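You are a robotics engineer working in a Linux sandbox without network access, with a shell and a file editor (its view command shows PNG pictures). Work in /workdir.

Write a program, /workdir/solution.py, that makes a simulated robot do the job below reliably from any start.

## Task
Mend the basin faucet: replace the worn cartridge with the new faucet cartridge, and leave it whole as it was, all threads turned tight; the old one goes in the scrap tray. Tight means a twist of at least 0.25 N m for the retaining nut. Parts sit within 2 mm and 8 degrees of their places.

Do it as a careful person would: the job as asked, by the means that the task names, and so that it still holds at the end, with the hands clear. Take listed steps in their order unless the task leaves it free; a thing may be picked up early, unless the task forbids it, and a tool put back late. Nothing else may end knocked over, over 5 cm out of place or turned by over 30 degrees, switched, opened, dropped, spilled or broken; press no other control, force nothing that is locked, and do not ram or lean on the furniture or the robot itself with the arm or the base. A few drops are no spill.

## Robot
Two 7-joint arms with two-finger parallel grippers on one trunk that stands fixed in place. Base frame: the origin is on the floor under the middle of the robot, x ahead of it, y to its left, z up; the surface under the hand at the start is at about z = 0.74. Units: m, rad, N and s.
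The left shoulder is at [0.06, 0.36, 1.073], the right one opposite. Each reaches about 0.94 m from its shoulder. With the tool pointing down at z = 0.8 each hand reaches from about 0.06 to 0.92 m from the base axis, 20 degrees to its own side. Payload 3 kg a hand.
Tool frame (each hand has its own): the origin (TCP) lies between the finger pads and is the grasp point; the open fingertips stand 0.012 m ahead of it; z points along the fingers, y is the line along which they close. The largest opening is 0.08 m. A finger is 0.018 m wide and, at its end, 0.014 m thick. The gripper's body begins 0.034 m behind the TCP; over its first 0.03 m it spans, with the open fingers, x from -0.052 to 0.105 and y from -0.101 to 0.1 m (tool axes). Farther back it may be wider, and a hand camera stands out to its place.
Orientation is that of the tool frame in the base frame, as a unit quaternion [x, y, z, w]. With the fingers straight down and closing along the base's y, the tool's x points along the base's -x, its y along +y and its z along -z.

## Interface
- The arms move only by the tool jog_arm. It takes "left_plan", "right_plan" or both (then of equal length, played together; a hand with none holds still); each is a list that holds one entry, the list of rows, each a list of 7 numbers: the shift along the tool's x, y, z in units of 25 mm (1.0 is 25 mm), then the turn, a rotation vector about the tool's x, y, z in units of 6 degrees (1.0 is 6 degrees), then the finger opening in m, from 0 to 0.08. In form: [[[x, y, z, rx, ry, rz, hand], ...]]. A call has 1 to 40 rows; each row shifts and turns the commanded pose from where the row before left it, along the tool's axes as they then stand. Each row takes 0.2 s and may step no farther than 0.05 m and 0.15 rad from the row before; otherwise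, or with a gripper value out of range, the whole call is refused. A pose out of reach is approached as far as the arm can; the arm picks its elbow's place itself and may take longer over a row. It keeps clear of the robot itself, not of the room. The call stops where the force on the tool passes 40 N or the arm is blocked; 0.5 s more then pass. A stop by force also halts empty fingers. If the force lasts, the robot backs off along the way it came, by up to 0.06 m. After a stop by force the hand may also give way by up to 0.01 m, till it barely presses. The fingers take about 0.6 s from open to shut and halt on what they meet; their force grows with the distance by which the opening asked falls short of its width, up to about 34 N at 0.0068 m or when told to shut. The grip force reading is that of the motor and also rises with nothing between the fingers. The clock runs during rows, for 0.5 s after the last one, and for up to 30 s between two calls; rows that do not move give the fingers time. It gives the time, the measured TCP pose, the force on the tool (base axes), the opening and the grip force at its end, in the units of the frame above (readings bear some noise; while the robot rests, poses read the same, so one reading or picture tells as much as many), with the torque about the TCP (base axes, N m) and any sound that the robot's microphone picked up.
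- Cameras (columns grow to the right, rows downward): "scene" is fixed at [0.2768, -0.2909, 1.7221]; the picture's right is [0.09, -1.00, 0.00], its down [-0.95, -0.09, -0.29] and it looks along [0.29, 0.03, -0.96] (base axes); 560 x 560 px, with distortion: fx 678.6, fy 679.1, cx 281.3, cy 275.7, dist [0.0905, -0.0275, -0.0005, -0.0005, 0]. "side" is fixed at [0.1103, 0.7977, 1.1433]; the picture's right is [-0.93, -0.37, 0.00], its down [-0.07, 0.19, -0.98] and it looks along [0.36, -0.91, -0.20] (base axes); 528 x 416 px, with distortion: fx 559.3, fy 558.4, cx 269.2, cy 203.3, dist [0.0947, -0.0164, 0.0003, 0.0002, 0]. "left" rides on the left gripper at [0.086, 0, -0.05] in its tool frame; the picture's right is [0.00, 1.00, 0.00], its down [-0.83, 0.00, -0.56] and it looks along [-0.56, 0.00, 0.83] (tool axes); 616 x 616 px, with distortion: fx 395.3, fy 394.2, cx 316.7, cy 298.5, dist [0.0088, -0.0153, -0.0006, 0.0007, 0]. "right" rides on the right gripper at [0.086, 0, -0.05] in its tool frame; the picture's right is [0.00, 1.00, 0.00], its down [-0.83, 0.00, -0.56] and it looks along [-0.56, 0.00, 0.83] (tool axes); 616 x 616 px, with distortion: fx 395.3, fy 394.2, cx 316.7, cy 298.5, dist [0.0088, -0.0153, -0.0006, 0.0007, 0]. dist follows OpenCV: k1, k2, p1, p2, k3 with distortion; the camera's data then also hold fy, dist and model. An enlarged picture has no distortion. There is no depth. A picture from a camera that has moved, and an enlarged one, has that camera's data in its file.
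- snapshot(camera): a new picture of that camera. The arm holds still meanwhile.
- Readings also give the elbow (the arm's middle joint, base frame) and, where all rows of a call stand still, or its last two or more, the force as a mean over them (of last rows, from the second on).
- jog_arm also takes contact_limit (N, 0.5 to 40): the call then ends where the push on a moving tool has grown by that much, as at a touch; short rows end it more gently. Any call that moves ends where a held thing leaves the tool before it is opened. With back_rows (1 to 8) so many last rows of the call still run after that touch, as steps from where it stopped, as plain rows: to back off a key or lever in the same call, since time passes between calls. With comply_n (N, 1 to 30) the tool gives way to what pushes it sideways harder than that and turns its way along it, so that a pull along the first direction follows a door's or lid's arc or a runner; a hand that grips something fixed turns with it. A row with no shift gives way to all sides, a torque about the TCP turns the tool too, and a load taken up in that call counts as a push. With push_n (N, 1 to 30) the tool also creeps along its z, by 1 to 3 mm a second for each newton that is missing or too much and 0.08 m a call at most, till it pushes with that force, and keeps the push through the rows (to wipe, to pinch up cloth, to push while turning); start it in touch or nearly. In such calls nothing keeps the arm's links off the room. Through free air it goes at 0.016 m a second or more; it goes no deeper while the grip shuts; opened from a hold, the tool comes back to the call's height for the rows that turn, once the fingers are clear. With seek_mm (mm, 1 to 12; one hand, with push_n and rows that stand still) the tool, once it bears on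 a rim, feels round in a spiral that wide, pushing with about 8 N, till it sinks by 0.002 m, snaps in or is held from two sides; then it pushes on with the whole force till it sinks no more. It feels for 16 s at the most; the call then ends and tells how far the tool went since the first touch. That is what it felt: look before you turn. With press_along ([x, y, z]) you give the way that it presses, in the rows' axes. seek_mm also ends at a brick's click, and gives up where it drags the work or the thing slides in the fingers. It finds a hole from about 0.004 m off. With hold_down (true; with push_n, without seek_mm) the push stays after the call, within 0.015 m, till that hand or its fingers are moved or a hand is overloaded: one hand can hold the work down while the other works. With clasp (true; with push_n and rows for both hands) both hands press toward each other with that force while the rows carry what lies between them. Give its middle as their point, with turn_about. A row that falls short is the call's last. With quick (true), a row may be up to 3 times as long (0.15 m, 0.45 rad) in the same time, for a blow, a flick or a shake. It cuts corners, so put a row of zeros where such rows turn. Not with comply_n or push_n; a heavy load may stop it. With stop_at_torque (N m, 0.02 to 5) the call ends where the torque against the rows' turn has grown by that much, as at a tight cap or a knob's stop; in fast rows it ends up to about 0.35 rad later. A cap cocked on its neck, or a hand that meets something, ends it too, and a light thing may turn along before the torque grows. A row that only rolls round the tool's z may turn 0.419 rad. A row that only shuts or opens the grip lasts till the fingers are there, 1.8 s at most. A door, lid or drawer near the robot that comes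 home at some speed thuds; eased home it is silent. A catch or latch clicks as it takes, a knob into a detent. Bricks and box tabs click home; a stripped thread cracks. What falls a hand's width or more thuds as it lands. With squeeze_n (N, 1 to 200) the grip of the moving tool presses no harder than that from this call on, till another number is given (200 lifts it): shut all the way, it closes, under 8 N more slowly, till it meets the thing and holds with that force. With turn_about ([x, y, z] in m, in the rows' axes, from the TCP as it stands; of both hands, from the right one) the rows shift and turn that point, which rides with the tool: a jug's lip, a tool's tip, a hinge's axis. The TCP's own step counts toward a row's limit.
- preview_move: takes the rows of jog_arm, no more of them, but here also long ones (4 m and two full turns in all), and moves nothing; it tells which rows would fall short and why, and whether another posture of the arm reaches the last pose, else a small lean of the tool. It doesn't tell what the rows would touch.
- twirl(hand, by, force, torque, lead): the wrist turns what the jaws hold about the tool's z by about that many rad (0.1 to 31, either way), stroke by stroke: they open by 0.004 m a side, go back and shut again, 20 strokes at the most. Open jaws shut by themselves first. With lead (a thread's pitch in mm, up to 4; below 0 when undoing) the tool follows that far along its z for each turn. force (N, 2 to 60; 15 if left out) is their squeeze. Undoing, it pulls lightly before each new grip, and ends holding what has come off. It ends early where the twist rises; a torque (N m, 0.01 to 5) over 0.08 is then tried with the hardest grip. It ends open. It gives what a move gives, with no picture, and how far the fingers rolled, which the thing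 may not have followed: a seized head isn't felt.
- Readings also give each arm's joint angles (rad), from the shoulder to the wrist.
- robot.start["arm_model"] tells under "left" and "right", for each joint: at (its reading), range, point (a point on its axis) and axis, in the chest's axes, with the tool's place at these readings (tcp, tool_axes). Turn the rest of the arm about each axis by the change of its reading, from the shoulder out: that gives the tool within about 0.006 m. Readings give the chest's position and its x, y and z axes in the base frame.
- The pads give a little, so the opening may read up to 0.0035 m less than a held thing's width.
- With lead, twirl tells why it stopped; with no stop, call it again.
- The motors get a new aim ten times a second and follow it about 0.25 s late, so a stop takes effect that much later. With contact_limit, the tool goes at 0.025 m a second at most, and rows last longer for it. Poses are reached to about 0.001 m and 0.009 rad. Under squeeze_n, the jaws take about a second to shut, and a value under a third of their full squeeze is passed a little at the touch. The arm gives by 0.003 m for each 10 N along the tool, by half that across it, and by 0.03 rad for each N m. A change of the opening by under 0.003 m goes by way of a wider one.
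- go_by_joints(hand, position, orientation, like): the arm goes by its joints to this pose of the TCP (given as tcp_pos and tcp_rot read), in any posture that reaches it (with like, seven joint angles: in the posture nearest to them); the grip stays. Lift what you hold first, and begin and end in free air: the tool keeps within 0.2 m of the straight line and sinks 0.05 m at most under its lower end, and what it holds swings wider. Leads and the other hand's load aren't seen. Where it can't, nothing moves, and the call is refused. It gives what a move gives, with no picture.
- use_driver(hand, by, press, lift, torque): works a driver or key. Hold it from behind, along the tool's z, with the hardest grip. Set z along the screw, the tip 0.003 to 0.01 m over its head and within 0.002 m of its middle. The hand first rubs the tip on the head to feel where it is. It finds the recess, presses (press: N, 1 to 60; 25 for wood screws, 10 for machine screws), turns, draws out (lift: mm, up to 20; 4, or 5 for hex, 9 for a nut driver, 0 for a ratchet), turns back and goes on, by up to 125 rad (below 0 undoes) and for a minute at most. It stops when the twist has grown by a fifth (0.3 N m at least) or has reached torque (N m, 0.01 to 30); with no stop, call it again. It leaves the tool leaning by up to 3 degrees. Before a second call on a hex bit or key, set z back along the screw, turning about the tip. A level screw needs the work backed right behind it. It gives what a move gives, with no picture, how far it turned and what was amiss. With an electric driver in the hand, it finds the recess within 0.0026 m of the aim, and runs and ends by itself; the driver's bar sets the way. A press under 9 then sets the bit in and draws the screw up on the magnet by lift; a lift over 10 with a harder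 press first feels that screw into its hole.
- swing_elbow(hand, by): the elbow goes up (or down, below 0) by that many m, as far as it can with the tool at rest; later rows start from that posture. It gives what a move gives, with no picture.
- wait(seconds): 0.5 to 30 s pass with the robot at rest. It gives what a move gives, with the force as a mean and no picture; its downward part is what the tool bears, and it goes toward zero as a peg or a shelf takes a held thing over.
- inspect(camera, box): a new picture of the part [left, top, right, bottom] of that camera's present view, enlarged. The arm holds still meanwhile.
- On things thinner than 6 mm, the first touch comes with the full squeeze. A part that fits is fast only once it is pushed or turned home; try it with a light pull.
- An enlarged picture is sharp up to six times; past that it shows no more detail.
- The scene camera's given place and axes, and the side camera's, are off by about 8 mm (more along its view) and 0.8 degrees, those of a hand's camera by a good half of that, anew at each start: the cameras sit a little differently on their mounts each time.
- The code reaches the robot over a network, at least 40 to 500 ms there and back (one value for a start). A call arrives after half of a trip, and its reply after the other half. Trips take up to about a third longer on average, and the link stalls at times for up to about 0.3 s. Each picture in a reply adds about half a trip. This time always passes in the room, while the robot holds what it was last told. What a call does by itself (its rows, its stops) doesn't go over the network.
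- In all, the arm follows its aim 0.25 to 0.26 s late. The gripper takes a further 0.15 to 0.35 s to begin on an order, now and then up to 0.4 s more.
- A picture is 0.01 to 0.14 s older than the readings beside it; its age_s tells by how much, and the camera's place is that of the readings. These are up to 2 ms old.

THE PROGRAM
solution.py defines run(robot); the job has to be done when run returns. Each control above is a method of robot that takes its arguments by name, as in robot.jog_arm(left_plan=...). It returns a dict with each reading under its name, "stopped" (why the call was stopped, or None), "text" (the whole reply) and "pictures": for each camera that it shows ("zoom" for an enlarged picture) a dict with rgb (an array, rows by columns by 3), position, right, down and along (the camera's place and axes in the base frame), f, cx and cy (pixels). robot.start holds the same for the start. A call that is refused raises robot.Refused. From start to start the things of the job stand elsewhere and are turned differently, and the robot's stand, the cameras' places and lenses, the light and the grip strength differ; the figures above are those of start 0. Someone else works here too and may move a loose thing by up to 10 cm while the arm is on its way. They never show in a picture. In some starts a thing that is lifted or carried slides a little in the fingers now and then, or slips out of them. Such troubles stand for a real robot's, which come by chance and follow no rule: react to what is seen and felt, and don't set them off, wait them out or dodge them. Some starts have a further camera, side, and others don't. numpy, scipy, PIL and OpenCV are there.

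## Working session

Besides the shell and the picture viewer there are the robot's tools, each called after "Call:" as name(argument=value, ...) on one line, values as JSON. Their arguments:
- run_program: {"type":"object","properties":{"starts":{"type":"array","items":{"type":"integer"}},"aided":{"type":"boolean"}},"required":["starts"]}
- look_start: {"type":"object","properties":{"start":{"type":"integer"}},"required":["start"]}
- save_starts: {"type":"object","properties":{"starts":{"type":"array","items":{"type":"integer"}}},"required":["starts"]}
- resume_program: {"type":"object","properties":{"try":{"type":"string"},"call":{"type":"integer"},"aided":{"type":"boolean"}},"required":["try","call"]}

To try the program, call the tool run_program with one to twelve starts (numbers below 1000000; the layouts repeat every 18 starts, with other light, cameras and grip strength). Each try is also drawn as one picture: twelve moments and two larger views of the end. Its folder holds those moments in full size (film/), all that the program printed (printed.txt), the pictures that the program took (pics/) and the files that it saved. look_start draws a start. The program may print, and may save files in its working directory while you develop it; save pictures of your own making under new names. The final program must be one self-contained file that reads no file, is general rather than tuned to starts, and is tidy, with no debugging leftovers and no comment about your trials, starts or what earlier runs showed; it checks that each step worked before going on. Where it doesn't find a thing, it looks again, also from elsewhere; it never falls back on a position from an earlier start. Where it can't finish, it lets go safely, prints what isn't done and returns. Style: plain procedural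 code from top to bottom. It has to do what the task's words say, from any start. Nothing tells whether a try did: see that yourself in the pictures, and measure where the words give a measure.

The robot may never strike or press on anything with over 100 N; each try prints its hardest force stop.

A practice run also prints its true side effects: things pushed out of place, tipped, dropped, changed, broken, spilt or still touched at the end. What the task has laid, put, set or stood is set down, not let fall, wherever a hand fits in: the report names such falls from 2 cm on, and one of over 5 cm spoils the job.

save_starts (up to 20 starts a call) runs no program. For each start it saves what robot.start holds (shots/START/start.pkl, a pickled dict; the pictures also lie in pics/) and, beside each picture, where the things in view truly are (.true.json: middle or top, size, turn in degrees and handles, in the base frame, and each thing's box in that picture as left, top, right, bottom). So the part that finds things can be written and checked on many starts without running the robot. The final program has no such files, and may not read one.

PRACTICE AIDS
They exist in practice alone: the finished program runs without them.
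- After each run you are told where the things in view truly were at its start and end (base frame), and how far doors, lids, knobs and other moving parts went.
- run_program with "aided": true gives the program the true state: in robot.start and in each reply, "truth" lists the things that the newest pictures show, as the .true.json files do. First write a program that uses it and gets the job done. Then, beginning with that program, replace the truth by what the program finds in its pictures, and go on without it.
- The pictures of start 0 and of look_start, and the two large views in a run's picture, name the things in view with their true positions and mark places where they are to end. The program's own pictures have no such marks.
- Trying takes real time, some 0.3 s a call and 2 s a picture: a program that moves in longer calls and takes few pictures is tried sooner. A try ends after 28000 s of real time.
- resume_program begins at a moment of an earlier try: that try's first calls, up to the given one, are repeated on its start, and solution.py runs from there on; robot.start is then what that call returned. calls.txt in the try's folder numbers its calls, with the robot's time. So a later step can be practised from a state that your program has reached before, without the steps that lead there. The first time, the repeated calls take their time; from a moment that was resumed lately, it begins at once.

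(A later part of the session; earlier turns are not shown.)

Call:
run_program(starts=[0,1,3,4,5,7,8,9,10,11,12,13], aided=true)

```text
start 0: the program ran to its end; ended at 389 s after 172 calls; force stops 1, the hardest at 40 N; side effects: none; picture: runs/017_start0/film.png
truly, at the start (base frame, m): faucet cartridge middle [0.546, -0.277, 0.773], turned -152.0 degrees; retaining nut middle [0.64, -0.32, 0.839], turned -90.0 degrees; faucet lever middle [0.609, -0.32, 0.88], turned -90.0 degrees; worn cartridge middle [0.638, -0.32, 0.843], turned -90.0 degrees; scrap tray top [0.554, -0.123, 0.744], turned -123.0 degrees; number zero tile middle [0.525, 0.017, 0.789], turned -90.0 degrees; number three tile middle [0.525, 0.058, 0.789], turned -90.0 degrees; number nine tile middle [0.525, 0.099, 0.789], turned -90.0 degrees; number one tile middle [0.525, 0.14, 0.789], turned -90.0 degrees; oak number board middle [0.65, 0.14, 0.757], turned -90.0 degrees; scrap tray middle [0.554, -0.123, 0.757], turned -123.0 degrees; number six tile middle [0.525, 0.181, 0.789], turned -90.0 degrees; tile holder middle [0.525, 0.14, 0.754], turned -90.0 degrees; number zero tile middle [0.525, 0.222, 0.789], turned -90.0 degrees; measuring jug middle [0.22, -0.773, 1.02], turned 180.0 degrees; number eight tile middle [0.525, 0.263, 0.789], turned -90.0 degrees
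truly, at the end (base frame, m): faucet cartridge middle [0.638, -0.321, 0.843], turned -90.0 degrees; retaining nut middle [0.64, -0.32, 0.839], turned -86.0 degrees; faucet lever middle [0.609, -0.32, 0.881], turned -90.0 degrees; worn cartridge middle [0.55, -0.122, 0.777], turned -90.0 degrees; scrap tray top [0.554, -0.123, 0.744], turned -123.0 degrees; leaflet middle [0.834, -0.388, 0.873], turned -95.0 degrees; scrap tray middle [0.554, -0.123, 0.757], turned -123.0 degrees; number zero tile middle [0.525, 0.017, 0.789], turned -90.0 degrees; number six tile middle [0.525, 0.181, 0.789], turned -90.0 degrees; number zero tile middle [0.525, 0.222, 0.789], turned -90.0 degrees; number one tile middle [0.525, 0.14, 0.789], turned -90.0 degrees; number eight tile middle [0.525, 0.263, 0.789], turned -90.0 degrees; number nine tile middle [0.525, 0.099, 0.789], turned -90.0 degrees; number three tile middle [0.525, 0.058, 0.789], turned -90.0 degrees; tile holder middle [0.525, 0.14, 0.754], turned -90.0 degrees

start 1: the program ran to its end; ended at 57 s after 31 calls; force stops 0; side effects: none; picture: runs/017_start1/film.png
truly, at the start (base frame, m): faucet cartridge middle [0.685, 0.191, 0.773], turned 175.0 degrees; retaining nut middle [0.75, 0.297, 0.839], turned -45.0 degrees; faucet lever middle [0.728, 0.275, 0.88], turned -45.0 degrees; worn cartridge middle [0.748, 0.296, 0.843], turned -45.0 degrees; scrap tray top [0.64, 0.456, 0.744], turned -42.0 degrees; number zero tile middle [0.43, 0.454, 0.789], turned -45.0 degrees; number three tile middle [0.401, 0.483, 0.789], turned -45.0 degrees; number nine tile middle [0.372, 0.512, 0.789], turned -45.0 degrees; measuring jug middle [0.773, -0.32, 1.02], turned -135.0 degrees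; number one tile middle [0.343, 0.541, 0.789], turned -45.0 degrees; number six tile middle [0.314, 0.57, 0.789], turned -45.0 degrees; tile holder middle [0.343, 0.541, 0.754], turned -45.0 degrees; number zero tile middle [0.285, 0.599, 0.789], turned -45.0 degrees; scrap tray middle [0.64, 0.456, 0.757], turned -42.0 degrees; oak number board middle [0.431, 0.629, 0.757], turned -45.0 degrees
truly, at the end (base frame, m): faucet cartridge middle [0.685, 0.191, 0.773], turned 175.0 degrees; retaining nut middle [0.75, 0.297, 0.839], turned -45.0 degrees; faucet lever middle [0.728, 0.275, 0.88], turned -45.0 degrees; worn cartridge middle [0.748, 0.296, 0.843], turned -45.0 degrees; scrap tray top [0.64, 0.456, 0.744], turned -42.0 degrees; measuring jug middle [0.773, -0.32, 1.02], turned -135.0 degrees; spares tub lid middle [0.582, -0.511, 1.054], turned -135.0 degrees; spares tub middle [0.582, -0.511, 0.998], turned -135.0 degrees

start 3: the program ran to its end; ended at 212 s after 111 calls; force stops 0; side effects: none; picture: runs/017_start3/film.png
truly, at the start (base frame, m): faucet cartridge middle [0.535, -0.375, 0.773], turned -171.0 degrees; retaining nut middle [0.64, -0.32, 0.839], turned -90.0 degrees; faucet lever middle [0.609, -0.32, 0.88], turned -90.0 degrees; worn cartridge middle [0.638, -0.32, 0.843], turned -90.0 degrees; scrap tray top [0.643, -0.144, 0.744], turned 81.0 degrees; number zero tile middle [0.525, 0.017, 0.789], turned -90.0 degrees; number three tile middle [0.525, 0.058, 0.789], turned -90.0 degrees; number nine tile middle [0.525, 0.099, 0.789], turned -90.0 degrees; number one tile middle [0.525, 0.14, 0.789], turned -90.0 degrees; number six tile middle [0.525, 0.181, 0.789], turned -90.0 degrees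; measuring jug middle [0.22, -0.773, 1.02], turned 180.0 degrees; tile holder middle [0.525, 0.14, 0.754], turned -90.0 degrees; number zero tile middle [0.525, 0.222, 0.789], turned -90.0 degrees; oak number board middle [0.65, 0.14, 0.757], turned -90.0 degrees; number eight tile middle [0.525, 0.263, 0.789], turned -90.0 degrees; scrap tray middle [0.643, -0.144, 0.757], turned 81.0 degrees
truly, at the end (base frame, m): faucet cartridge middle [0.535, -0.376, 0.773], turned -171.0 degrees; retaining nut middle [0.504, -0.248, 0.752], turned 175.0 degrees; faucet lever middle [0.504, -0.181, 0.756], turned -95.0 degrees; worn cartridge middle [0.641, -0.144, 0.777], turned -90.0 degrees; scrap tray top [0.643, -0.144, 0.744], turned 81.0 degrees; number zero tile middle [0.525, 0.017, 0.789], turned -90.0 degrees; number three tile middle [0.525, 0.058, 0.789], turned -90.0 degrees; scrap tray middle [0.643, -0.144, 0.757], turned 81.0 degrees; number nine tile middle [0.525, 0.099, 0.789], turned -90.0 degrees; number one tile middle [0.525, 0.14, 0.789], turned -90.0 degrees; tile holder middle [0.525, 0.14, 0.754], turned -90.0 degrees; number six tile middle [0.525, 0.181, 0.789], turned -90.0 degrees; oak number board middle [0.65, 0.14, 0.757], turned -90.0 degrees; number zero tile middle [0.525, 0.222, 0.789], turned -90.0 degrees; number eight tile middle [0.525, 0.263, 0.789], turned -90.0 degrees; leaflet middle [0.857, -0.235, 0.873], turned -89.0 degrees

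start 4: the program ran to its end; ended at 345 s after 153 calls; force stops 0; side effects: tap nut is still touched; picture: runs/017_start4/film.png
truly, at the start (base frame, m): faucet cartridge middle [0.463, -0.22, 0.773], turned 121.0 degrees; retaining nut middle [0.64, -0.32, 0.839], turned -90.0 degrees; faucet lever middle [0.609, -0.32, 0.88], turned -90.0 degrees; worn cartridge middle [0.638, -0.32, 0.843], turned -90.0 degrees; scrap tray top [0.591, -0.144, 0.744], turned -75.0 degrees; number zero tile middle [0.525, 0.017, 0.789], turned -90.0 degrees; number three tile middle [0.525, 0.058, 0.789], turned -90.0 degrees; number nine tile middle [0.525, 0.099, 0.789], turned -90.0 degrees; number one tile middle [0.525, 0.14, 0.789], turned -90.0 degrees; number six tile middle [0.525, 0.181, 0.789], turned -90.0 degrees; scrap tray middle [0.591, -0.144, 0.757], turned -75.0 degrees; tile holder middle [0.525, 0.14, 0.754], turned -90.0 degrees; oak number board middle [0.65, 0.14, 0.757], turned -90.0 degrees; number zero tile middle [0.525, 0.222, 0.789], turned -90.0 degrees; measuring jug middle [0.22, -0.773, 1.02], turned 180.0 degrees; leaflet middle [0.816, -0.253, 0.873], turned -100.0 degrees
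truly, at the end (base frame, m): faucet cartridge middle [0.639, -0.32, 0.843], turned -89.0 degrees; retaining nut middle [0.64, -0.32, 0.839], turned -97.0 degrees; faucet lever middle [0.561, -0.446, 0.756], turned -15.0 degrees; worn cartridge middle [0.59, -0.144, 0.777], turned -90.0 degrees; scrap tray top [0.591, -0.144, 0.744], turned -75.0 degrees; leaflet middle [0.816, -0.253, 0.873], turned -100.0 degrees; scrap tray middle [0.591, -0.144, 0.757], turned -75.0 degrees; number zero tile middle [0.525, 0.017, 0.789], turned -90.0 degrees; number three tile middle [0.525, 0.058, 0.789], turned -90.0 degrees; number one tile middle [0.525, 0.14, 0.789], turned -90.0 degrees; number six tile middle [0.525, 0.181, 0.789], turned -90.0 degrees; number nine tile middle [0.525, 0.099, 0.789], turned -90.0 degrees; number zero tile middle [0.525, 0.222, 0.789], turned -90.0 degrees; number eight tile middle [0.525, 0.263, 0.789], turned -90.0 degrees; tile holder middle [0.525, 0.14, 0.754], turned -90.0 degrees
CRASH

start 5: the program ran to its end; ended at 405 s after 184 calls; force stops 1, the hardest at 40 N; side effects: none; picture: runs/017_start5/film.png
truly, at the start (base frame, m): faucet cartridge middle [0.426, -0.095, 0.773], turned -133.0 degrees; retaining nut middle [0.59, -0.32, 0.839], turned -90.0 degrees; faucet lever middle [0.559, -0.32, 0.88], turned -90.0 degrees; worn cartridge middle [0.588, -0.32, 0.843], turned -90.0 degrees; scrap tray top [0.58, -0.132, 0.744], turned 124.0 degrees; number zero tile middle [0.475, 0.017, 0.789], turned -90.0 degrees; number three tile middle [0.475, 0.058, 0.789], turned -90.0 degrees; number nine tile middle [0.475, 0.099, 0.789], turned -90.0 degrees; number one tile middle [0.475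, 0.14, 0.789], turned -90.0 degrees; number six tile middle [0.475, 0.181, 0.789], turned -90.0 degrees; oak number board middle [0.6, 0.14, 0.757], turned -90.0 degrees; scrap tray middle [0.58, -0.132, 0.757], turned 124.0 degrees; tile holder middle [0.475, 0.14, 0.754], turned -90.0 degrees; number zero tile middle [0.475, 0.222, 0.789], turned -90.0 degrees; measuring jug middle [0.17, -0.773, 1.02], turned 180.0 degrees; leaflet middle [0.796, -0.243, 0.873], turned -88.0 degrees
truly, at the end (base frame, m): faucet cartridge middle [0.588, -0.32, 0.843], turned -93.0 degrees; retaining nut middle [0.59, -0.32, 0.839], turned -90.0 degrees; faucet lever middle [0.532, -0.455, 0.756], turned -6.0 degrees; worn cartridge middle [0.577, -0.13, 0.777], turned -90.0 degrees; scrap tray top [0.58, -0.132, 0.744], turned 124.0 degrees; number zero tile middle [0.475, 0.017, 0.789], turned -90.0 degrees; number three tile middle [0.475, 0.058, 0.789], turned -90.0 degrees; scrap tray middle [0.58, -0.132, 0.757], turned 124.0 degrees; number nine tile middle [0.475, 0.099, 0.789], turned -90.0 degrees; number one tile middle [0.475, 0.14, 0.789], turned -90.0 degrees; tile holder middle [0.475, 0.14, 0.754], turned -90.0 degrees; number six tile middle [0.475, 0.181, 0.789], turned -90.0 degrees; number zero tile middle [0.475, 0.222, 0.789], turned -90.0 degrees; number eight tile middle [0.475, 0.263, 0.789], turned -90.0 degrees; oak number board middle [0.6, 0.14, 0.757], turned -90.0 degrees; leaflet middle [0.796, -0.243, 0.873], turned -88.0 degrees

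start 7: the program ran to its end; ended at 205 s after 112 calls; force stops 0; side effects: none; picture: runs/017_start7/film.png
truly, at the start (base frame, m): faucet cartridge middle [0.72, -0.043, 0.773], turned 144.0 degrees; retaining nut middle [0.74, -0.32, 0.839], turned -90.0 degrees; faucet lever middle [0.709, -0.32, 0.88], turned -90.0 degrees; worn cartridge middle [0.738, -0.32, 0.843], turned -90.0 degrees; scrap tray top [0.607, -0.226, 0.744], turned 84.0 degrees; number zero tile middle [0.625, 0.017, 0.789], turned -90.0 degrees; number three tile middle [0.625, 0.058, 0.789], turned -90.0 degrees; number nine tile middle [0.625, 0.099, 0.789], turned -90.0 degrees; number one tile middle [0.625, 0.14, 0.789], turned -90.0 degrees; number six tile middle [0.625, 0.181, 0.789], turned -90.0 degrees; measuring jug middle [0.32, -0.773, 1.02], turned 180.0 degrees; tile holder middle [0.625, 0.14, 0.754], turned -90.0 degrees; number zero tile middle [0.625, 0.222, 0.789], turned -90.0 degrees
truly, at the end (base frame, m): faucet cartridge middle [0.725, -0.104, 0.773], turned 173.0 degrees; retaining nut middle [0.596, -0.401, 0.752], turned -70.0 degrees; faucet lever middle [0.668, -0.454, 0.756], turned -16.0 degrees; worn cartridge middle [0.605, -0.228, 0.777], turned -90.0 degrees; scrap tray top [0.607, -0.226, 0.744], turned 84.0 degrees; number zero tile middle [0.625, 0.017, 0.789], turned -90.0 degrees; scrap tray middle [0.607, -0.226, 0.757], turned 84.0 degrees; number three tile middle [0.625, 0.058, 0.789], turned -90.0 degrees; number nine tile middle [0.625, 0.099, 0.789], turned -90.0 degrees; number one tile middle [0.625, 0.14, 0.789], turned -90.0 degrees; tile holder middle [0.625, 0.14, 0.754], turned -90.0 degrees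; number six tile middle [0.625, 0.181, 0.789], turned -90.0 degrees; oak number board middle [0.75, 0.14, 0.757], turned -90.0 degrees; number zero tile middle [0.625, 0.222, 0.789], turned -90.0 degrees; number eight tile middle [0.625, 0.263, 0.789], turned -90.0 degrees

start 8: the program ran to its end; ended at 244 s after 130 calls; force stops 0; side effects: tap nut is still touched; picture: runs/017_start8/film.png
truly, at the start (base frame, m): faucet cartridge middle [0.426, -0.355, 0.773], turned 138.0 degrees; retaining nut middle [0.59, -0.32, 0.839], turned -90.0 degrees; faucet lever middle [0.559, -0.32, 0.88], turned -90.0 degrees; worn cartridge middle [0.588, -0.32, 0.843], turned -90.0 degrees; scrap tray top [0.625, -0.13, 0.744], turned -87.0 degrees; number zero tile middle [0.475, 0.017, 0.789], turned -90.0 degrees; number three tile middle [0.475, 0.058, 0.789], turned -90.0 degrees; number nine tile middle [0.475, 0.099, 0.789], turned -90.0 degrees; number one tile middle [0.475, 0.14, 0.789], turned -90.0 degrees; number six tile middle [0.475, 0.181, 0.789], turned -90.0 degrees; tile holder middle [0.475, 0.14, 0.754], turned -90.0 degrees; scrap tray middle [0.625, -0.13, 0.757], turned -87.0 degrees; oak number board middle [0.6, 0.14, 0.757], turned -90.0 degrees; number zero tile middle [0.475, 0.222, 0.789], turned -90.0 degrees; measuring jug middle [0.17, -0.773, 1.02], turned 180.0 degrees
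truly, at the end (base frame, m): faucet cartridge middle [0.589, -0.32, 0.843], turned -90.0 degrees; retaining nut middle [0.59, -0.32, 0.843], turned -163.0 degrees; faucet lever middle [0.452, -0.199, 0.756], turned -144.0 degrees; worn cartridge middle [0.623, -0.132, 0.777], turned -90.0 degrees; scrap tray top [0.625, -0.13, 0.744], turned -87.0 degrees; leaflet middle [0.818, -0.351, 0.873], turned -94.0 degrees; scrap tray middle [0.625, -0.13, 0.757], turned -87.0 degrees; number zero tile middle [0.475, 0.017, 0.789], turned -90.0 degrees; number one tile middle [0.475, 0.14, 0.789], turned -90.0 degrees; number nine tile middle [0.475, 0.099, 0.789], turned -90.0 degrees; number three tile middle [0.475, 0.058, 0.789], turned -90.0 degrees; number six tile middle [0.475, 0.181, 0.789], turned -90.0 degrees; number zero tile middle [0.475, 0.222, 0.789], turned -90.0 degrees; tile holder middle [0.475, 0.14, 0.754], turned -90.0 degrees
CRASH

start 9: the program ran to its end; ended at 389 s after 175 calls; force stops 0; side effects: none; picture: runs/017_start9/film.png
truly, at the start (base frame, m): faucet cartridge middle [0.43, -0.19, 0.773], turned -34.0 degrees; retaining nut middle [0.54, -0.32, 0.839], turned -90.0 degrees; faucet lever middle [0.509, -0.32, 0.88], turned -90.0 degrees; worn cartridge middle [0.538, -0.32, 0.843], turned -90.0 degrees; scrap tray top [0.575, -0.13, 0.744], turned -87.0 degrees; number zero tile middle [0.425, 0.017, 0.789], turned -90.0 degrees; number three tile middle [0.425, 0.058, 0.789], turned -90.0 degrees; number nine tile middle [0.425, 0.099, 0.789], turned -90.0 degrees; measuring jug middle [0.12, -0.773, 1.02], turned 180.0 degrees; number one tile middle [0.425, 0.14, 0.789], turned -90.0 degrees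; number six tile middle [0.425, 0.181, 0.789], turned -90.0 degrees; scrap tray middle [0.575, -0.13, 0.757], turned -87.0 degrees; tile holder middle [0.425, 0.14, 0.754], turned -90.0 degrees; number zero tile middle [0.425, 0.222, 0.789], turned -90.0 degrees; oak number board middle [0.55, 0.14, 0.757], turned -90.0 degrees
truly, at the end (base frame, m): faucet cartridge middle [0.539, -0.32, 0.843], turned -91.0 degrees; retaining nut middle [0.54, -0.32, 0.839], turned -91.0 degrees; faucet lever middle [0.509, -0.32, 0.88], turned -90.0 degrees; worn cartridge middle [0.571, -0.129, 0.777], turned -90.0 degrees; scrap tray top [0.575, -0.13, 0.744], turned -87.0 degrees; leaflet middle [0.764, -0.386, 0.873], turned -87.0 degrees; scrap tray middle [0.575, -0.13, 0.757], turned -87.0 degrees; number nine tile middle [0.425, 0.099, 0.789], turned -90.0 degrees; number zero tile middle [0.425, 0.017, 0.789], turned -90.0 degrees; number one tile middle [0.425, 0.14, 0.789], turned -90.0 degrees; number three tile middle [0.425, 0.058, 0.789], turned -90.0 degrees; number six tile middle [0.425, 0.181, 0.789], turned -90.0 degrees; number zero tile middle [0.425, 0.222, 0.789], turned -90.0 degrees; number eight tile middle [0.425, 0.263, 0.789], turned -90.0 degrees; tile holder middle [0.425, 0.14, 0.754], turned -90.0 degrees

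start 10: the program ran to its end; ended at 402 s after 179 calls; force stops 0; side effects: none; picture: runs/017_start10/film.png
truly, at the start (base frame, m): faucet cartridge middle [0.383, -0.191, 0.773], turned 162.0 degrees; retaining nut middle [0.54, -0.32, 0.839], turned -90.0 degrees; faucet lever middle [0.509, -0.32, 0.88], turned -90.0 degrees; worn cartridge middle [0.538, -0.32, 0.843], turned -90.0 degrees; scrap tray top [0.534, -0.123, 0.744], turned 48.0 degrees; number zero tile middle [0.425, 0.017, 0.789], turned -90.0 degrees; number three tile middle [0.425, 0.058, 0.789], turned -90.0 degrees; number nine tile middle [0.425, 0.099, 0.789], turned -90.0 degrees; number one tile middle [0.425, 0.14, 0.789], turned -90.0 degrees; scrap tray middle [0.534, -0.123, 0.757], turned 48.0 degrees; number six tile middle [0.425, 0.181, 0.789], turned -90.0 degrees; tile holder middle [0.425, 0.14, 0.754], turned -90.0 degrees; leaflet middle [0.777, -0.431, 0.873], turned -91.0 degrees; number zero tile middle [0.425, 0.222, 0.789], turned -90.0 degrees; oak number board middle [0.55, 0.14, 0.757], turned -90.0 degrees
truly, at the end (base frame, m): faucet cartridge middle [0.538, -0.32, 0.843], turned -90.0 degrees; retaining nut middle [0.54, -0.32, 0.839], turned -86.0 degrees; faucet lever middle [0.509, -0.32, 0.88], turned -90.0 degrees; worn cartridge middle [0.534, -0.124, 0.777], turned -90.0 degrees; scrap tray top [0.534, -0.123, 0.744], turned 48.0 degrees; leaflet middle [0.777, -0.431, 0.873], turned -91.0 degrees; scrap tray middle [0.534, -0.123, 0.757], turned 48.0 degrees; number zero tile middle [0.425, 0.017, 0.789], turned -90.0 degrees; number nine tile middle [0.425, 0.099, 0.789], turned -90.0 degrees; number one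 tile middle [0.425, 0.14, 0.789], turned -90.0 degrees; number three tile middle [0.425, 0.058, 0.789], turned -90.0 degrees; number six tile middle [0.425, 0.181, 0.789], turned -90.0 degrees; number zero tile middle [0.425, 0.222, 0.789], turned -90.0 degrees; tile holder middle [0.425, 0.14, 0.754], turned -90.0 degrees

start 11: the program ran to its end; ended at 338 s after 171 calls; force stops 0; side effects: none; picture: runs/017_start11/film.png
truly, at the start (base frame, m): faucet cartridge middle [0.496, -0.187, 0.773], turned -179.0 degrees; retaining nut middle [0.64, -0.32, 0.839], turned -90.0 degrees; faucet lever middle [0.609, -0.32, 0.88], turned -90.0 degrees; worn cartridge middle [0.638, -0.32, 0.843], turned -90.0 degrees; scrap tray top [0.675, -0.13, 0.744], turned -87.0 degrees; number zero tile middle [0.525, 0.017, 0.789], turned -90.0 degrees; number three tile middle [0.525, 0.058, 0.789], turned -90.0 degrees; number nine tile middle [0.525, 0.099, 0.789], turned -90.0 degrees; number one tile middle [0.525, 0.14, 0.789], turned -90.0 degrees; number six tile middle [0.525, 0.181, 0.789], turned -90.0 degrees; tile holder middle [0.525, 0.14, 0.754], turned -90.0 degrees; oak number board middle [0.65, 0.14, 0.757], turned -90.0 degrees; number zero tile middle [0.525, 0.222, 0.789], turned -90.0 degrees; scrap tray middle [0.675, -0.13, 0.757], turned -87.0 degrees; number eight tile middle [0.525, 0.263, 0.789], turned -90.0 degrees; measuring jug middle [0.22, -0.773, 1.02], turned 180.0 degrees
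truly, at the end (base frame, m): faucet cartridge middle [0.638, -0.321, 0.843], turned -89.0 degrees; retaining nut middle [0.64, -0.32, 0.839], turned -79.0 degrees; faucet lever middle [0.609, -0.32, 0.881], turned -89.0 degrees; worn cartridge middle [0.673, -0.13, 0.777], turned -90.0 degrees; scrap tray top [0.675, -0.13, 0.744], turned -87.0 degrees; leaflet middle [0.88, -0.367, 0.873], turned -94.0 degrees; scrap tray middle [0.675, -0.13, 0.757], turned -87.0 degrees; number zero tile middle [0.525, 0.017, 0.789], turned -90.0 degrees; number six tile middle [0.525, 0.181, 0.789], turned -90.0 degrees; number one tile middle [0.525, 0.14, 0.789], turned -90.0 degrees; number zero tile middle [0.525, 0.222, 0.789], turned -90.0 degrees; number nine tile middle [0.525, 0.099, 0.789], turned -90.0 degrees; number eight tile middle [0.525, 0.263, 0.789], turned -90.0 degrees; number three tile middle [0.525, 0.058, 0.789], turned -90.0 degrees; tile holder middle [0.525, 0.14, 0.754], turned -90.0 degrees

start 12: the program ran to its end; ended at 348 s after 181 calls; force stops 2, the hardest at 40 N; side effects: none; picture: runs/017_start12/film.png
truly, at the start (base frame, m): faucet cartridge middle [0.424, -0.241, 0.773], turned -109.0 degrees; retaining nut middle [0.54, -0.32, 0.839], turned -90.0 degrees; faucet lever middle [0.509, -0.32, 0.88], turned -90.0 degrees; worn cartridge middle [0.538, -0.32, 0.843], turned -90.0 degrees; scrap tray top [0.477, -0.097, 0.744], turned 10.0 degrees; number zero tile middle [0.425, 0.017, 0.789], turned -90.0 degrees; number three tile middle [0.425, 0.058, 0.789], turned -90.0 degrees; oak number board middle [0.55, 0.14, 0.757], turned -90.0 degrees; scrap tray middle [0.477, -0.097, 0.757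], turned 10.0 degrees; tile holder middle [0.425, 0.14, 0.754], turned -90.0 degrees
truly, at the end (base frame, m): faucet cartridge middle [0.539, -0.32, 0.843], turned -94.0 degrees; retaining nut middle [0.54, -0.32, 0.839], turned -123.0 degrees; faucet lever middle [0.509, -0.32, 0.88], turned -91.0 degrees; worn cartridge middle [0.475, -0.096, 0.777], turned -90.0 degrees; scrap tray top [0.477, -0.097, 0.744], turned 10.0 degrees; leaflet middle [0.764, -0.368, 0.873], turned -88.0 degrees; scrap tray middle [0.477, -0.097, 0.757], turned 10.0 degrees; number one tile middle [0.425, 0.14, 0.789], turned -90.0 degrees; number nine tile middle [0.425, 0.099, 0.789], turned -90.0 degrees; number three tile middle [0.425, 0.058, 0.789], turned -90.0 degrees; number zero tile middle [0.425, 0.017, 0.789], turned -90.0 degrees; tile holder middle [0.425, 0.14, 0.754], turned -90.0 degrees

start 13: the program ran to its end; ended at 257 s after 131 calls; force stops 0; side effects: none; picture: runs/017_start13/film.png
truly, at the start (base frame, m): faucet cartridge middle [0.402, -0.034, 0.773], turned -76.0 degrees; retaining nut middle [0.59, -0.32, 0.839], turned -90.0 degrees; faucet lever middle [0.559, -0.32, 0.88], turned -90.0 degrees; worn cartridge middle [0.588, -0.32, 0.843], turned -90.0 degrees; scrap tray top [0.553, -0.141, 0.744], turned -97.0 degrees; number zero tile middle [0.475, 0.017, 0.789], turned -90.0 degrees; number three tile middle [0.475, 0.058, 0.789], turned -90.0 degrees; number nine tile middle [0.475, 0.099, 0.789], turned -90.0 degrees; number one tile middle [0.475, 0.14, 0.789], turned -90.0 degrees; number six tile middle [0.475, 0.181, 0.789], turned -90.0 degrees; tile holder middle [0.475, 0.14, 0.754], turned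 -90.0 degrees; number zero tile middle [0.475, 0.222, 0.789], turned -90.0 degrees; oak number board middle [0.6, 0.14, 0.757], turned -90.0 degrees; number eight tile middle [0.475, 0.263, 0.789], turned -90.0 degrees; scrap tray middle [0.553, -0.141, 0.757], turned -97.0 degrees
truly, at the end (base frame, m): faucet cartridge middle [0.589, -0.32, 0.843], turned -91.0 degrees; retaining nut middle [0.43, -0.265, 0.752], turned -152.0 degrees; faucet lever middle [0.504, -0.448, 0.756], turned -12.0 degrees; worn cartridge middle [0.551, -0.14, 0.777], turned -90.0 degrees; scrap tray top [0.553, -0.141, 0.744], turned -97.0 degrees; number zero tile middle [0.475, 0.017, 0.789], turned -90.0 degrees; number three tile middle [0.475, 0.058, 0.789], turned -90.0 degrees; scrap tray middle [0.553, -0.141, 0.757], turned -97.0 degrees; number nine tile middle [0.475, 0.099, 0.789], turned -90.0 degrees; number one tile middle [0.475, 0.14, 0.789], turned -90.0 degrees; tile holder middle [0.475, 0.14, 0.754], turned -90.0 degrees; number six tile middle [0.475, 0.181, 0.789], turned -90.0 degrees; number zero tile middle [0.475, 0.222, 0.789], turned -90.0 degrees; oak number board middle [0.6, 0.14, 0.757], turned -90.0 degrees; number eight tile middle [0.475, 0.263, 0.789], turned -90.0 degrees; leaflet middle [0.781, -0.242, 0.873], turned -102.0 degrees
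```

```bash
cd /workdir; for d in runs/017_*; do echo == $d; grep -v "JOINTS\|pop\|snap\| park \|tray moved .0. 0. 0.\|grasp [nl][ue][tv]" $d/log.txt | cut -c1-250; done
```

```text
== runs/017_start0
  34.4 #19 top [ 0.64   -0.3199  0.8887] -0.03 [-0.0059 -0.0013 -0.0057 -0.0037  0.0052  0.0063]
 161.6 #72 strokes 11
 211.3 #98 grasp new cartridge -62 0 0.013001798740421178 True
 235.0 #110 cart True 0.0001
 270.9 #128 nut True 0.005
 274.3 #129 stroke 0 100 [-0.03 -0.01 -0.04] 34.1 0.8483 
 345.4 #149 stroke 10 98 [ 0.16 -0.3  -0.26] 34.4 0.8451 stopped in row 14 (right hand): the torque grew by
 349.9 #151 stroke 11 1 [ 0.1   0.11 -0.57] 33.4 0.8455 stopped in row 3 (right hand): the torque grew by 
 383.9 #169 lever True 0.0016
 387.9 #172 END
== runs/017_start1
  35.7 #19 top [0.7497 0.2971 0.8886] 45.06 [-0.0056 -0.0021 -0.0062  0.0101 -0.0104  0.0085]
  42.5 #25 ENDED GiveUp('no truth of scrap tray') None [0.7864 0.0493 1.0204] None [('run', 861), ('steps', 789), ('locate', 713), ('truth_pose', 709)]
  56.3 #31 END
== runs/017_start10
  36.0 #19 top [ 0.54   -0.3198  0.8886] 0.01 [ 0.0021  0.0024  0.0115  0.0025 -0.0011 -0.0018]
 163.2 #71 strokes 11
 211.2 #95 grasp new cartridge -18 1 0.05109868084389202 True
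 215.1 #97 MOVED new cartridge [ 0.38253647 -0.19242658  0.74      ] [ 0.42458654 -0.23744189  0.74      ]
 215.1 #98 grasp new cartridge -16 1 0.01609868060547348 True
 245.9 #115 cart True 0.0005
 282.7 #133 nut True 0.0045
 286.2 #134 stroke 0 100 [-0.03  0.05  0.01] 39.8 0.8495 
 355.7 #154 stroke 10 98 [ 0.34 -0.54 -0.28] 40.1 0.8442 stopped in row 14 (right hand): the torque grew by
 360.4 #156 stroke 11 1 [ 0.46  0.45 -0.42] 40.0 0.8443 stopped in row 3 (right hand): the torque grew by 
 397.1 #176 lever True 0.0009
 401.1 #179 END
== runs/017_start11
  29.4 #19 top [ 0.64   -0.3198  0.8887] 0.58 [-0.0015  0.0011 -0.0038  0.0125 -0.0097  0.0106]
 137.9 #70 strokes 11
 178.9 #95 grasp new cartridge 1 1 0.05100106522891035 True
 203.3 #110 cart False -0.0004
 234.7 #128 nut True 0.0044
 237.8 #129 stroke 0 100 [0.33 0.02 0.04] 44.7 0.849 
 302.4 #149 stroke 10 98 [-0.27 -0.06 -0.64] 45.0 0.8435 stopped in row 14 (right hand): the torque grew by
 306.4 #151 stroke 11 1 [-0.08 -0.07 -0.5 ] 42.6 0.8445 stopped in row 3 (right hand): the torque grew by 
 334.2 #168 lever True 0.0099
 337.5 #171 END
== runs/017_start12
  29.4 #19 top [ 0.54   -0.3199  0.8885] -0.41 [ 0.0022  0.0003  0.0012 -0.0069  0.0044  0.003 ]
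 145.8 #75 strokes 12
 180.3 #94 HAND tray worn cartridge off [0.2 0.3 4.9] yaw 0.4 tilt 0
 186.8 #100 grasp new cartridge -19 0 0.016199635949316393 True
 211.4 #117 cart True 0.0004
 241.5 #135 nut True 0.0104
 243.5 #136 stroke 0 43 [-0.33 -0.12 -0.04] 33.0 0.8503 stopped in row 7 (right hand): the force on the to
 313.4 #158 stroke 11 98 [-0.32  0.13 -0.63] 32.6 0.8437 stopped in row 14 (right hand): the torque grew by
 344.7 #178 lever True 0.0006
 348.1 #181 END
== runs/017_start13
  33.2 #19 top [ 0.5904 -0.3203  0.8887] -0.44 [ 0.0007 -0.0007  0.0034  0.0081  0.006  -0.0047]
  71.6 #35 HAND parking lever off [0.9 0.3 1.5] yaw 1.5 tilt 3
 152.9 #70 strokes 11
 198.5 #96 grasp new cartridge 14 0 0.030998395705736703 True
 228.3 #113 cart True -0.0006
 248.1 #125 ENDED Slipped() nut [ 0.4387 -0.2682  0.7987] stopped in row 7 (right hand): the held thing left the tool; the commanded pose is now the measured one [('run', 861), ('steps', 833), ('hover', 758), ('travel', 474), ('fly', 355), ('move', 2
 256.9 #131 END
== runs/017_start3
  31.7 #19 top [ 0.6399 -0.32    0.8888] -0.12 [ 0.001   0.0011  0.0005  0.0122 -0.0046 -0.0042]
 145.3 #71 strokes 11
 190.2 #95 grasp new cartridge 9 1 0.0039003098464354125 True
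 204.4 #105 ENDED Slipped() new cartridge [ 0.5353 -0.3771  0.8237] stopped in row 3 (right hand): the held thing left the tool; the commanded pose is now the measured one [('run', 861), ('steps', 828), ('hover', 758), ('travel', 474), ('fly', 355), 
 212.1 #111 END
== runs/017_start4
  33.8 #19 top [ 0.6401 -0.3201  0.8886] 0.35 [-0.0013  0.0018  0.0021  0.0005 -0.0091  0.0107]
 155.9 #72 strokes 11
 201.1 #96 grasp new cartridge -59 1 0.05109983551762931 True
 223.8 #107 HAND hover new cartridge off [ 0.4 -0.2  3.1] yaw -0.1 tilt 0
 229.9 #110 cart True -0.0001
 266.1 #129 nut True 0.0072
 269.5 #130 stroke 0 100 [ 0.01  0.   -0.03] 42.8 0.8484 
 344.2 #152 stroke 11 14 [-0.23 -0.06 -0.08] 40.4 0.8446 stopped in row 5 (right hand): the torque grew by 
 344.2 #152 Traceback (most recent call last):
  File "solution.py", line 918, in run
    _run(_Proxy(robot))
    ~~~~^^^^^^^^^^^^^^^
  File "solution.py", line 861, in run
    steps(job)
    ~~~~~^^^^^
  File "solution.py", line 844, in steps
    jog(job, [[0] * 6 + [0.066]] + rows_between(job.aim, job.aim_axes, job.faucet.position + UP * (NUT_SEAT + 0.018 + max(0, 0.004 - 0.0004 * (stroke + 1))), downward(job.yaw + half), 0.066, 0.01, 0.3))
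    ~~~^^^^^^^^^^^^^^^^^^^^^^^^^^^^^^^^^^^^^^^^^^^^^^^^^^^^^^^^^^^^^^^^^^^^^^^^^^^^^^^^^^^^^^^^^^^^^^^^^^^^^^^^^^^^^^^^^^^^^^^^^^^^^^^^^^^^^^^^^^^^^^^^^^^^^^^^^^^^^^^^^^^^^^^^^^^^^^^^^^^^^^^^^^^^^^^^^^^
  File "solution.py", line 250, in jog
    job.last = job.robot.jog_arm(**{job.hand + "_plan": [batch]}, **options)
               ~~~~~~~~~~~~~~~~~^^^^^^^^^^^^^^^^^^^^^^^^^^^^^^^^^^^^^^^^^^^^
  File "solution.py", line 890, in call
    r = getattr(self._r, name)(**kw)
           ~~~~~~~~~~~~^^
Refused: row 2 steps farther than a row can; nothing moved

 344.2 #152 END
== runs/017_start5
  36.2 #20 top [ 0.5898 -0.3203  0.8886] 0.01 [ 0.0009 -0.0013 -0.0034  0.0013 -0.0026 -0.002 ]
 164.0 #74 strokes 11
 215.1 #101 grasp new cartridge -43 0 0.05110083055537351 True
 247.0 #119 cart True 0.0236
 286.4 #138 nut True 0.0044
 289.8 #139 stroke 0 100 [0.02 0.19 0.02] 31.9 0.8503 
 294.1 #141 stroke 1 0 [-0.03 -0.01 -0.02] 0.7 0.8454 stopped in row 1 (right hand): the force on the to
 368.9 #163 stroke 12 12 [ 0.51  0.28 -0.3 ] 32.7 0.8436 stopped in row 4 (right hand): the torque grew by 
 393.7 #178 ENDED Slipped() lever [ 0.5405 -0.408   0.7982] stopped in row 9 (right hand): the held thing left the tool; the commanded pose is now the measured one [('run', 861), ('steps', 850), ('hover', 758), ('travel', 474), ('fly', 355), ('move',
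 403.9 #184 END
== runs/017_start7
  29.1 #19 top [ 0.7398 -0.3204  0.8885] -0.06 [-0.0051 -0.0005 -0.0035 -0.0079 -0.0062  0.0066]
 141.8 #72 strokes 11
 182.1 #96 grasp new cartridge -36 1 0.00920077908585304 True
 196.6 #106 ENDED Slipped() new cartridge [ 0.728  -0.1665  0.8179] stopped in row 11 (right hand): the held thing left the tool; the commanded pose is now the measured one [('run', 861), ('steps', 828), ('hover', 758), ('travel', 474), ('fly', 355),
 204.9 #112 END
== runs/017_start8
  30.8 #19 top [ 0.5901 -0.3201  0.8884] -0.05 [ 0.0014 -0.0009  0.0056  0.0116  0.0023 -0.0128]
  67.8 #34 HAND parking lever off [0.2 0.3 1.1] yaw 0.2 tilt 3
 140.0 #69 strokes 11
 180.1 #93 grasp new cartridge -42 1 0.016298090025190337 True
 201.3 #105 HAND hover new cartridge off [ 1.1 -0.6  9.5] yaw 0.2 tilt 1
 207.5 #110 cart True 0.0012
 235.5 #125 HAND hover nut off [ 1.5  0.3 12.2] yaw 0.8 tilt 0
 240.3 #128 nut True 0.0054
 243.5 #129 stroke 0 100 [-0.02  0.01  0.01] 38.3 0.8626 
 243.5 #129 Traceback (most recent call last):
  File "solution.py", line 918, in run
    _run(_Proxy(robot))
    ~~~~^^^^^^^^^^^^^^^
  File "solution.py", line 861, in run
    steps(job)
    ~~~~~^^^^^
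  File "solution.py", line 844, in steps
    jog(job, [[0] * 6 + [0.066]] + rows_between(job.aim, job.aim_axes, job.faucet.position + UP * (NUT_SEAT + 0.018 + max(0, 0.004 - 0.0004 * (stroke + 1))), downward(job.yaw + half), 0.066, 0.01, 0.3))
    ~~~^^^^^^^^^^^^^^^^^^^^^^^^^^^^^^^^^^^^^^^^^^^^^^^^^^^^^^^^^^^^^^^^^^^^^^^^^^^^^^^^^^^^^^^^^^^^^^^^^^^^^^^^^^^^^^^^^^^^^^^^^^^^^^^^^^^^^^^^^^^^^^^^^^^^^^^^^^^^^^^^^^^^^^^^^^^^^^^^^^^^^^^^^^^^^^^^^^^
  File "solution.py", line 250, in jog
    job.last = job.robot.jog_arm(**{job.hand + "_plan": [batch]}, **options)
               ~~~~~~~~~~~~~~~~~^^^^^^^^^^^^^^^^^^^^^^^^^^^^^^^^^^^^^^^^^^^^
  File "solution.py", line 890, in call
    r = getattr(self._r, name)(**kw)
           ~~~~~~~~~~~~^^
Refused: row 3 steps farther than a row can; nothing moved

 243.5 #129 END
== runs/017_start9
  34.3 #19 top [ 0.5401 -0.3203  0.8887] -0.24 [ 0.002   0.0022  0.0017  0.0022 -0.0025 -0.0062]
 162.4 #74 strokes 11
 200.8 #92 HAND tray worn cartridge off [ 0.4 -0.2  4.9] yaw 0.2 tilt 0
 209.1 #98 grasp new cartridge 56 0 0.015999938285821802 True
 237.2 #113 cart True -0.0
 272.9 #131 nut True 0.0047
 276.4 #132 stroke 0 100 [-0.3   0.06  0.01] 27.3 0.8478 
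 345.5 #152 stroke 10 99 [-0.2   0.24 -0.26] 26.8 0.8442 stopped in row 14 (right hand): the torque grew by
 350.0 #154 stroke 11 6 [ 0.26  0.28 -0.12] 25.5 0.8438 stopped in row 4 (right hand): the torque grew by 
 384.4 #172 lever True 0.0002
 388.2 #175 END
```

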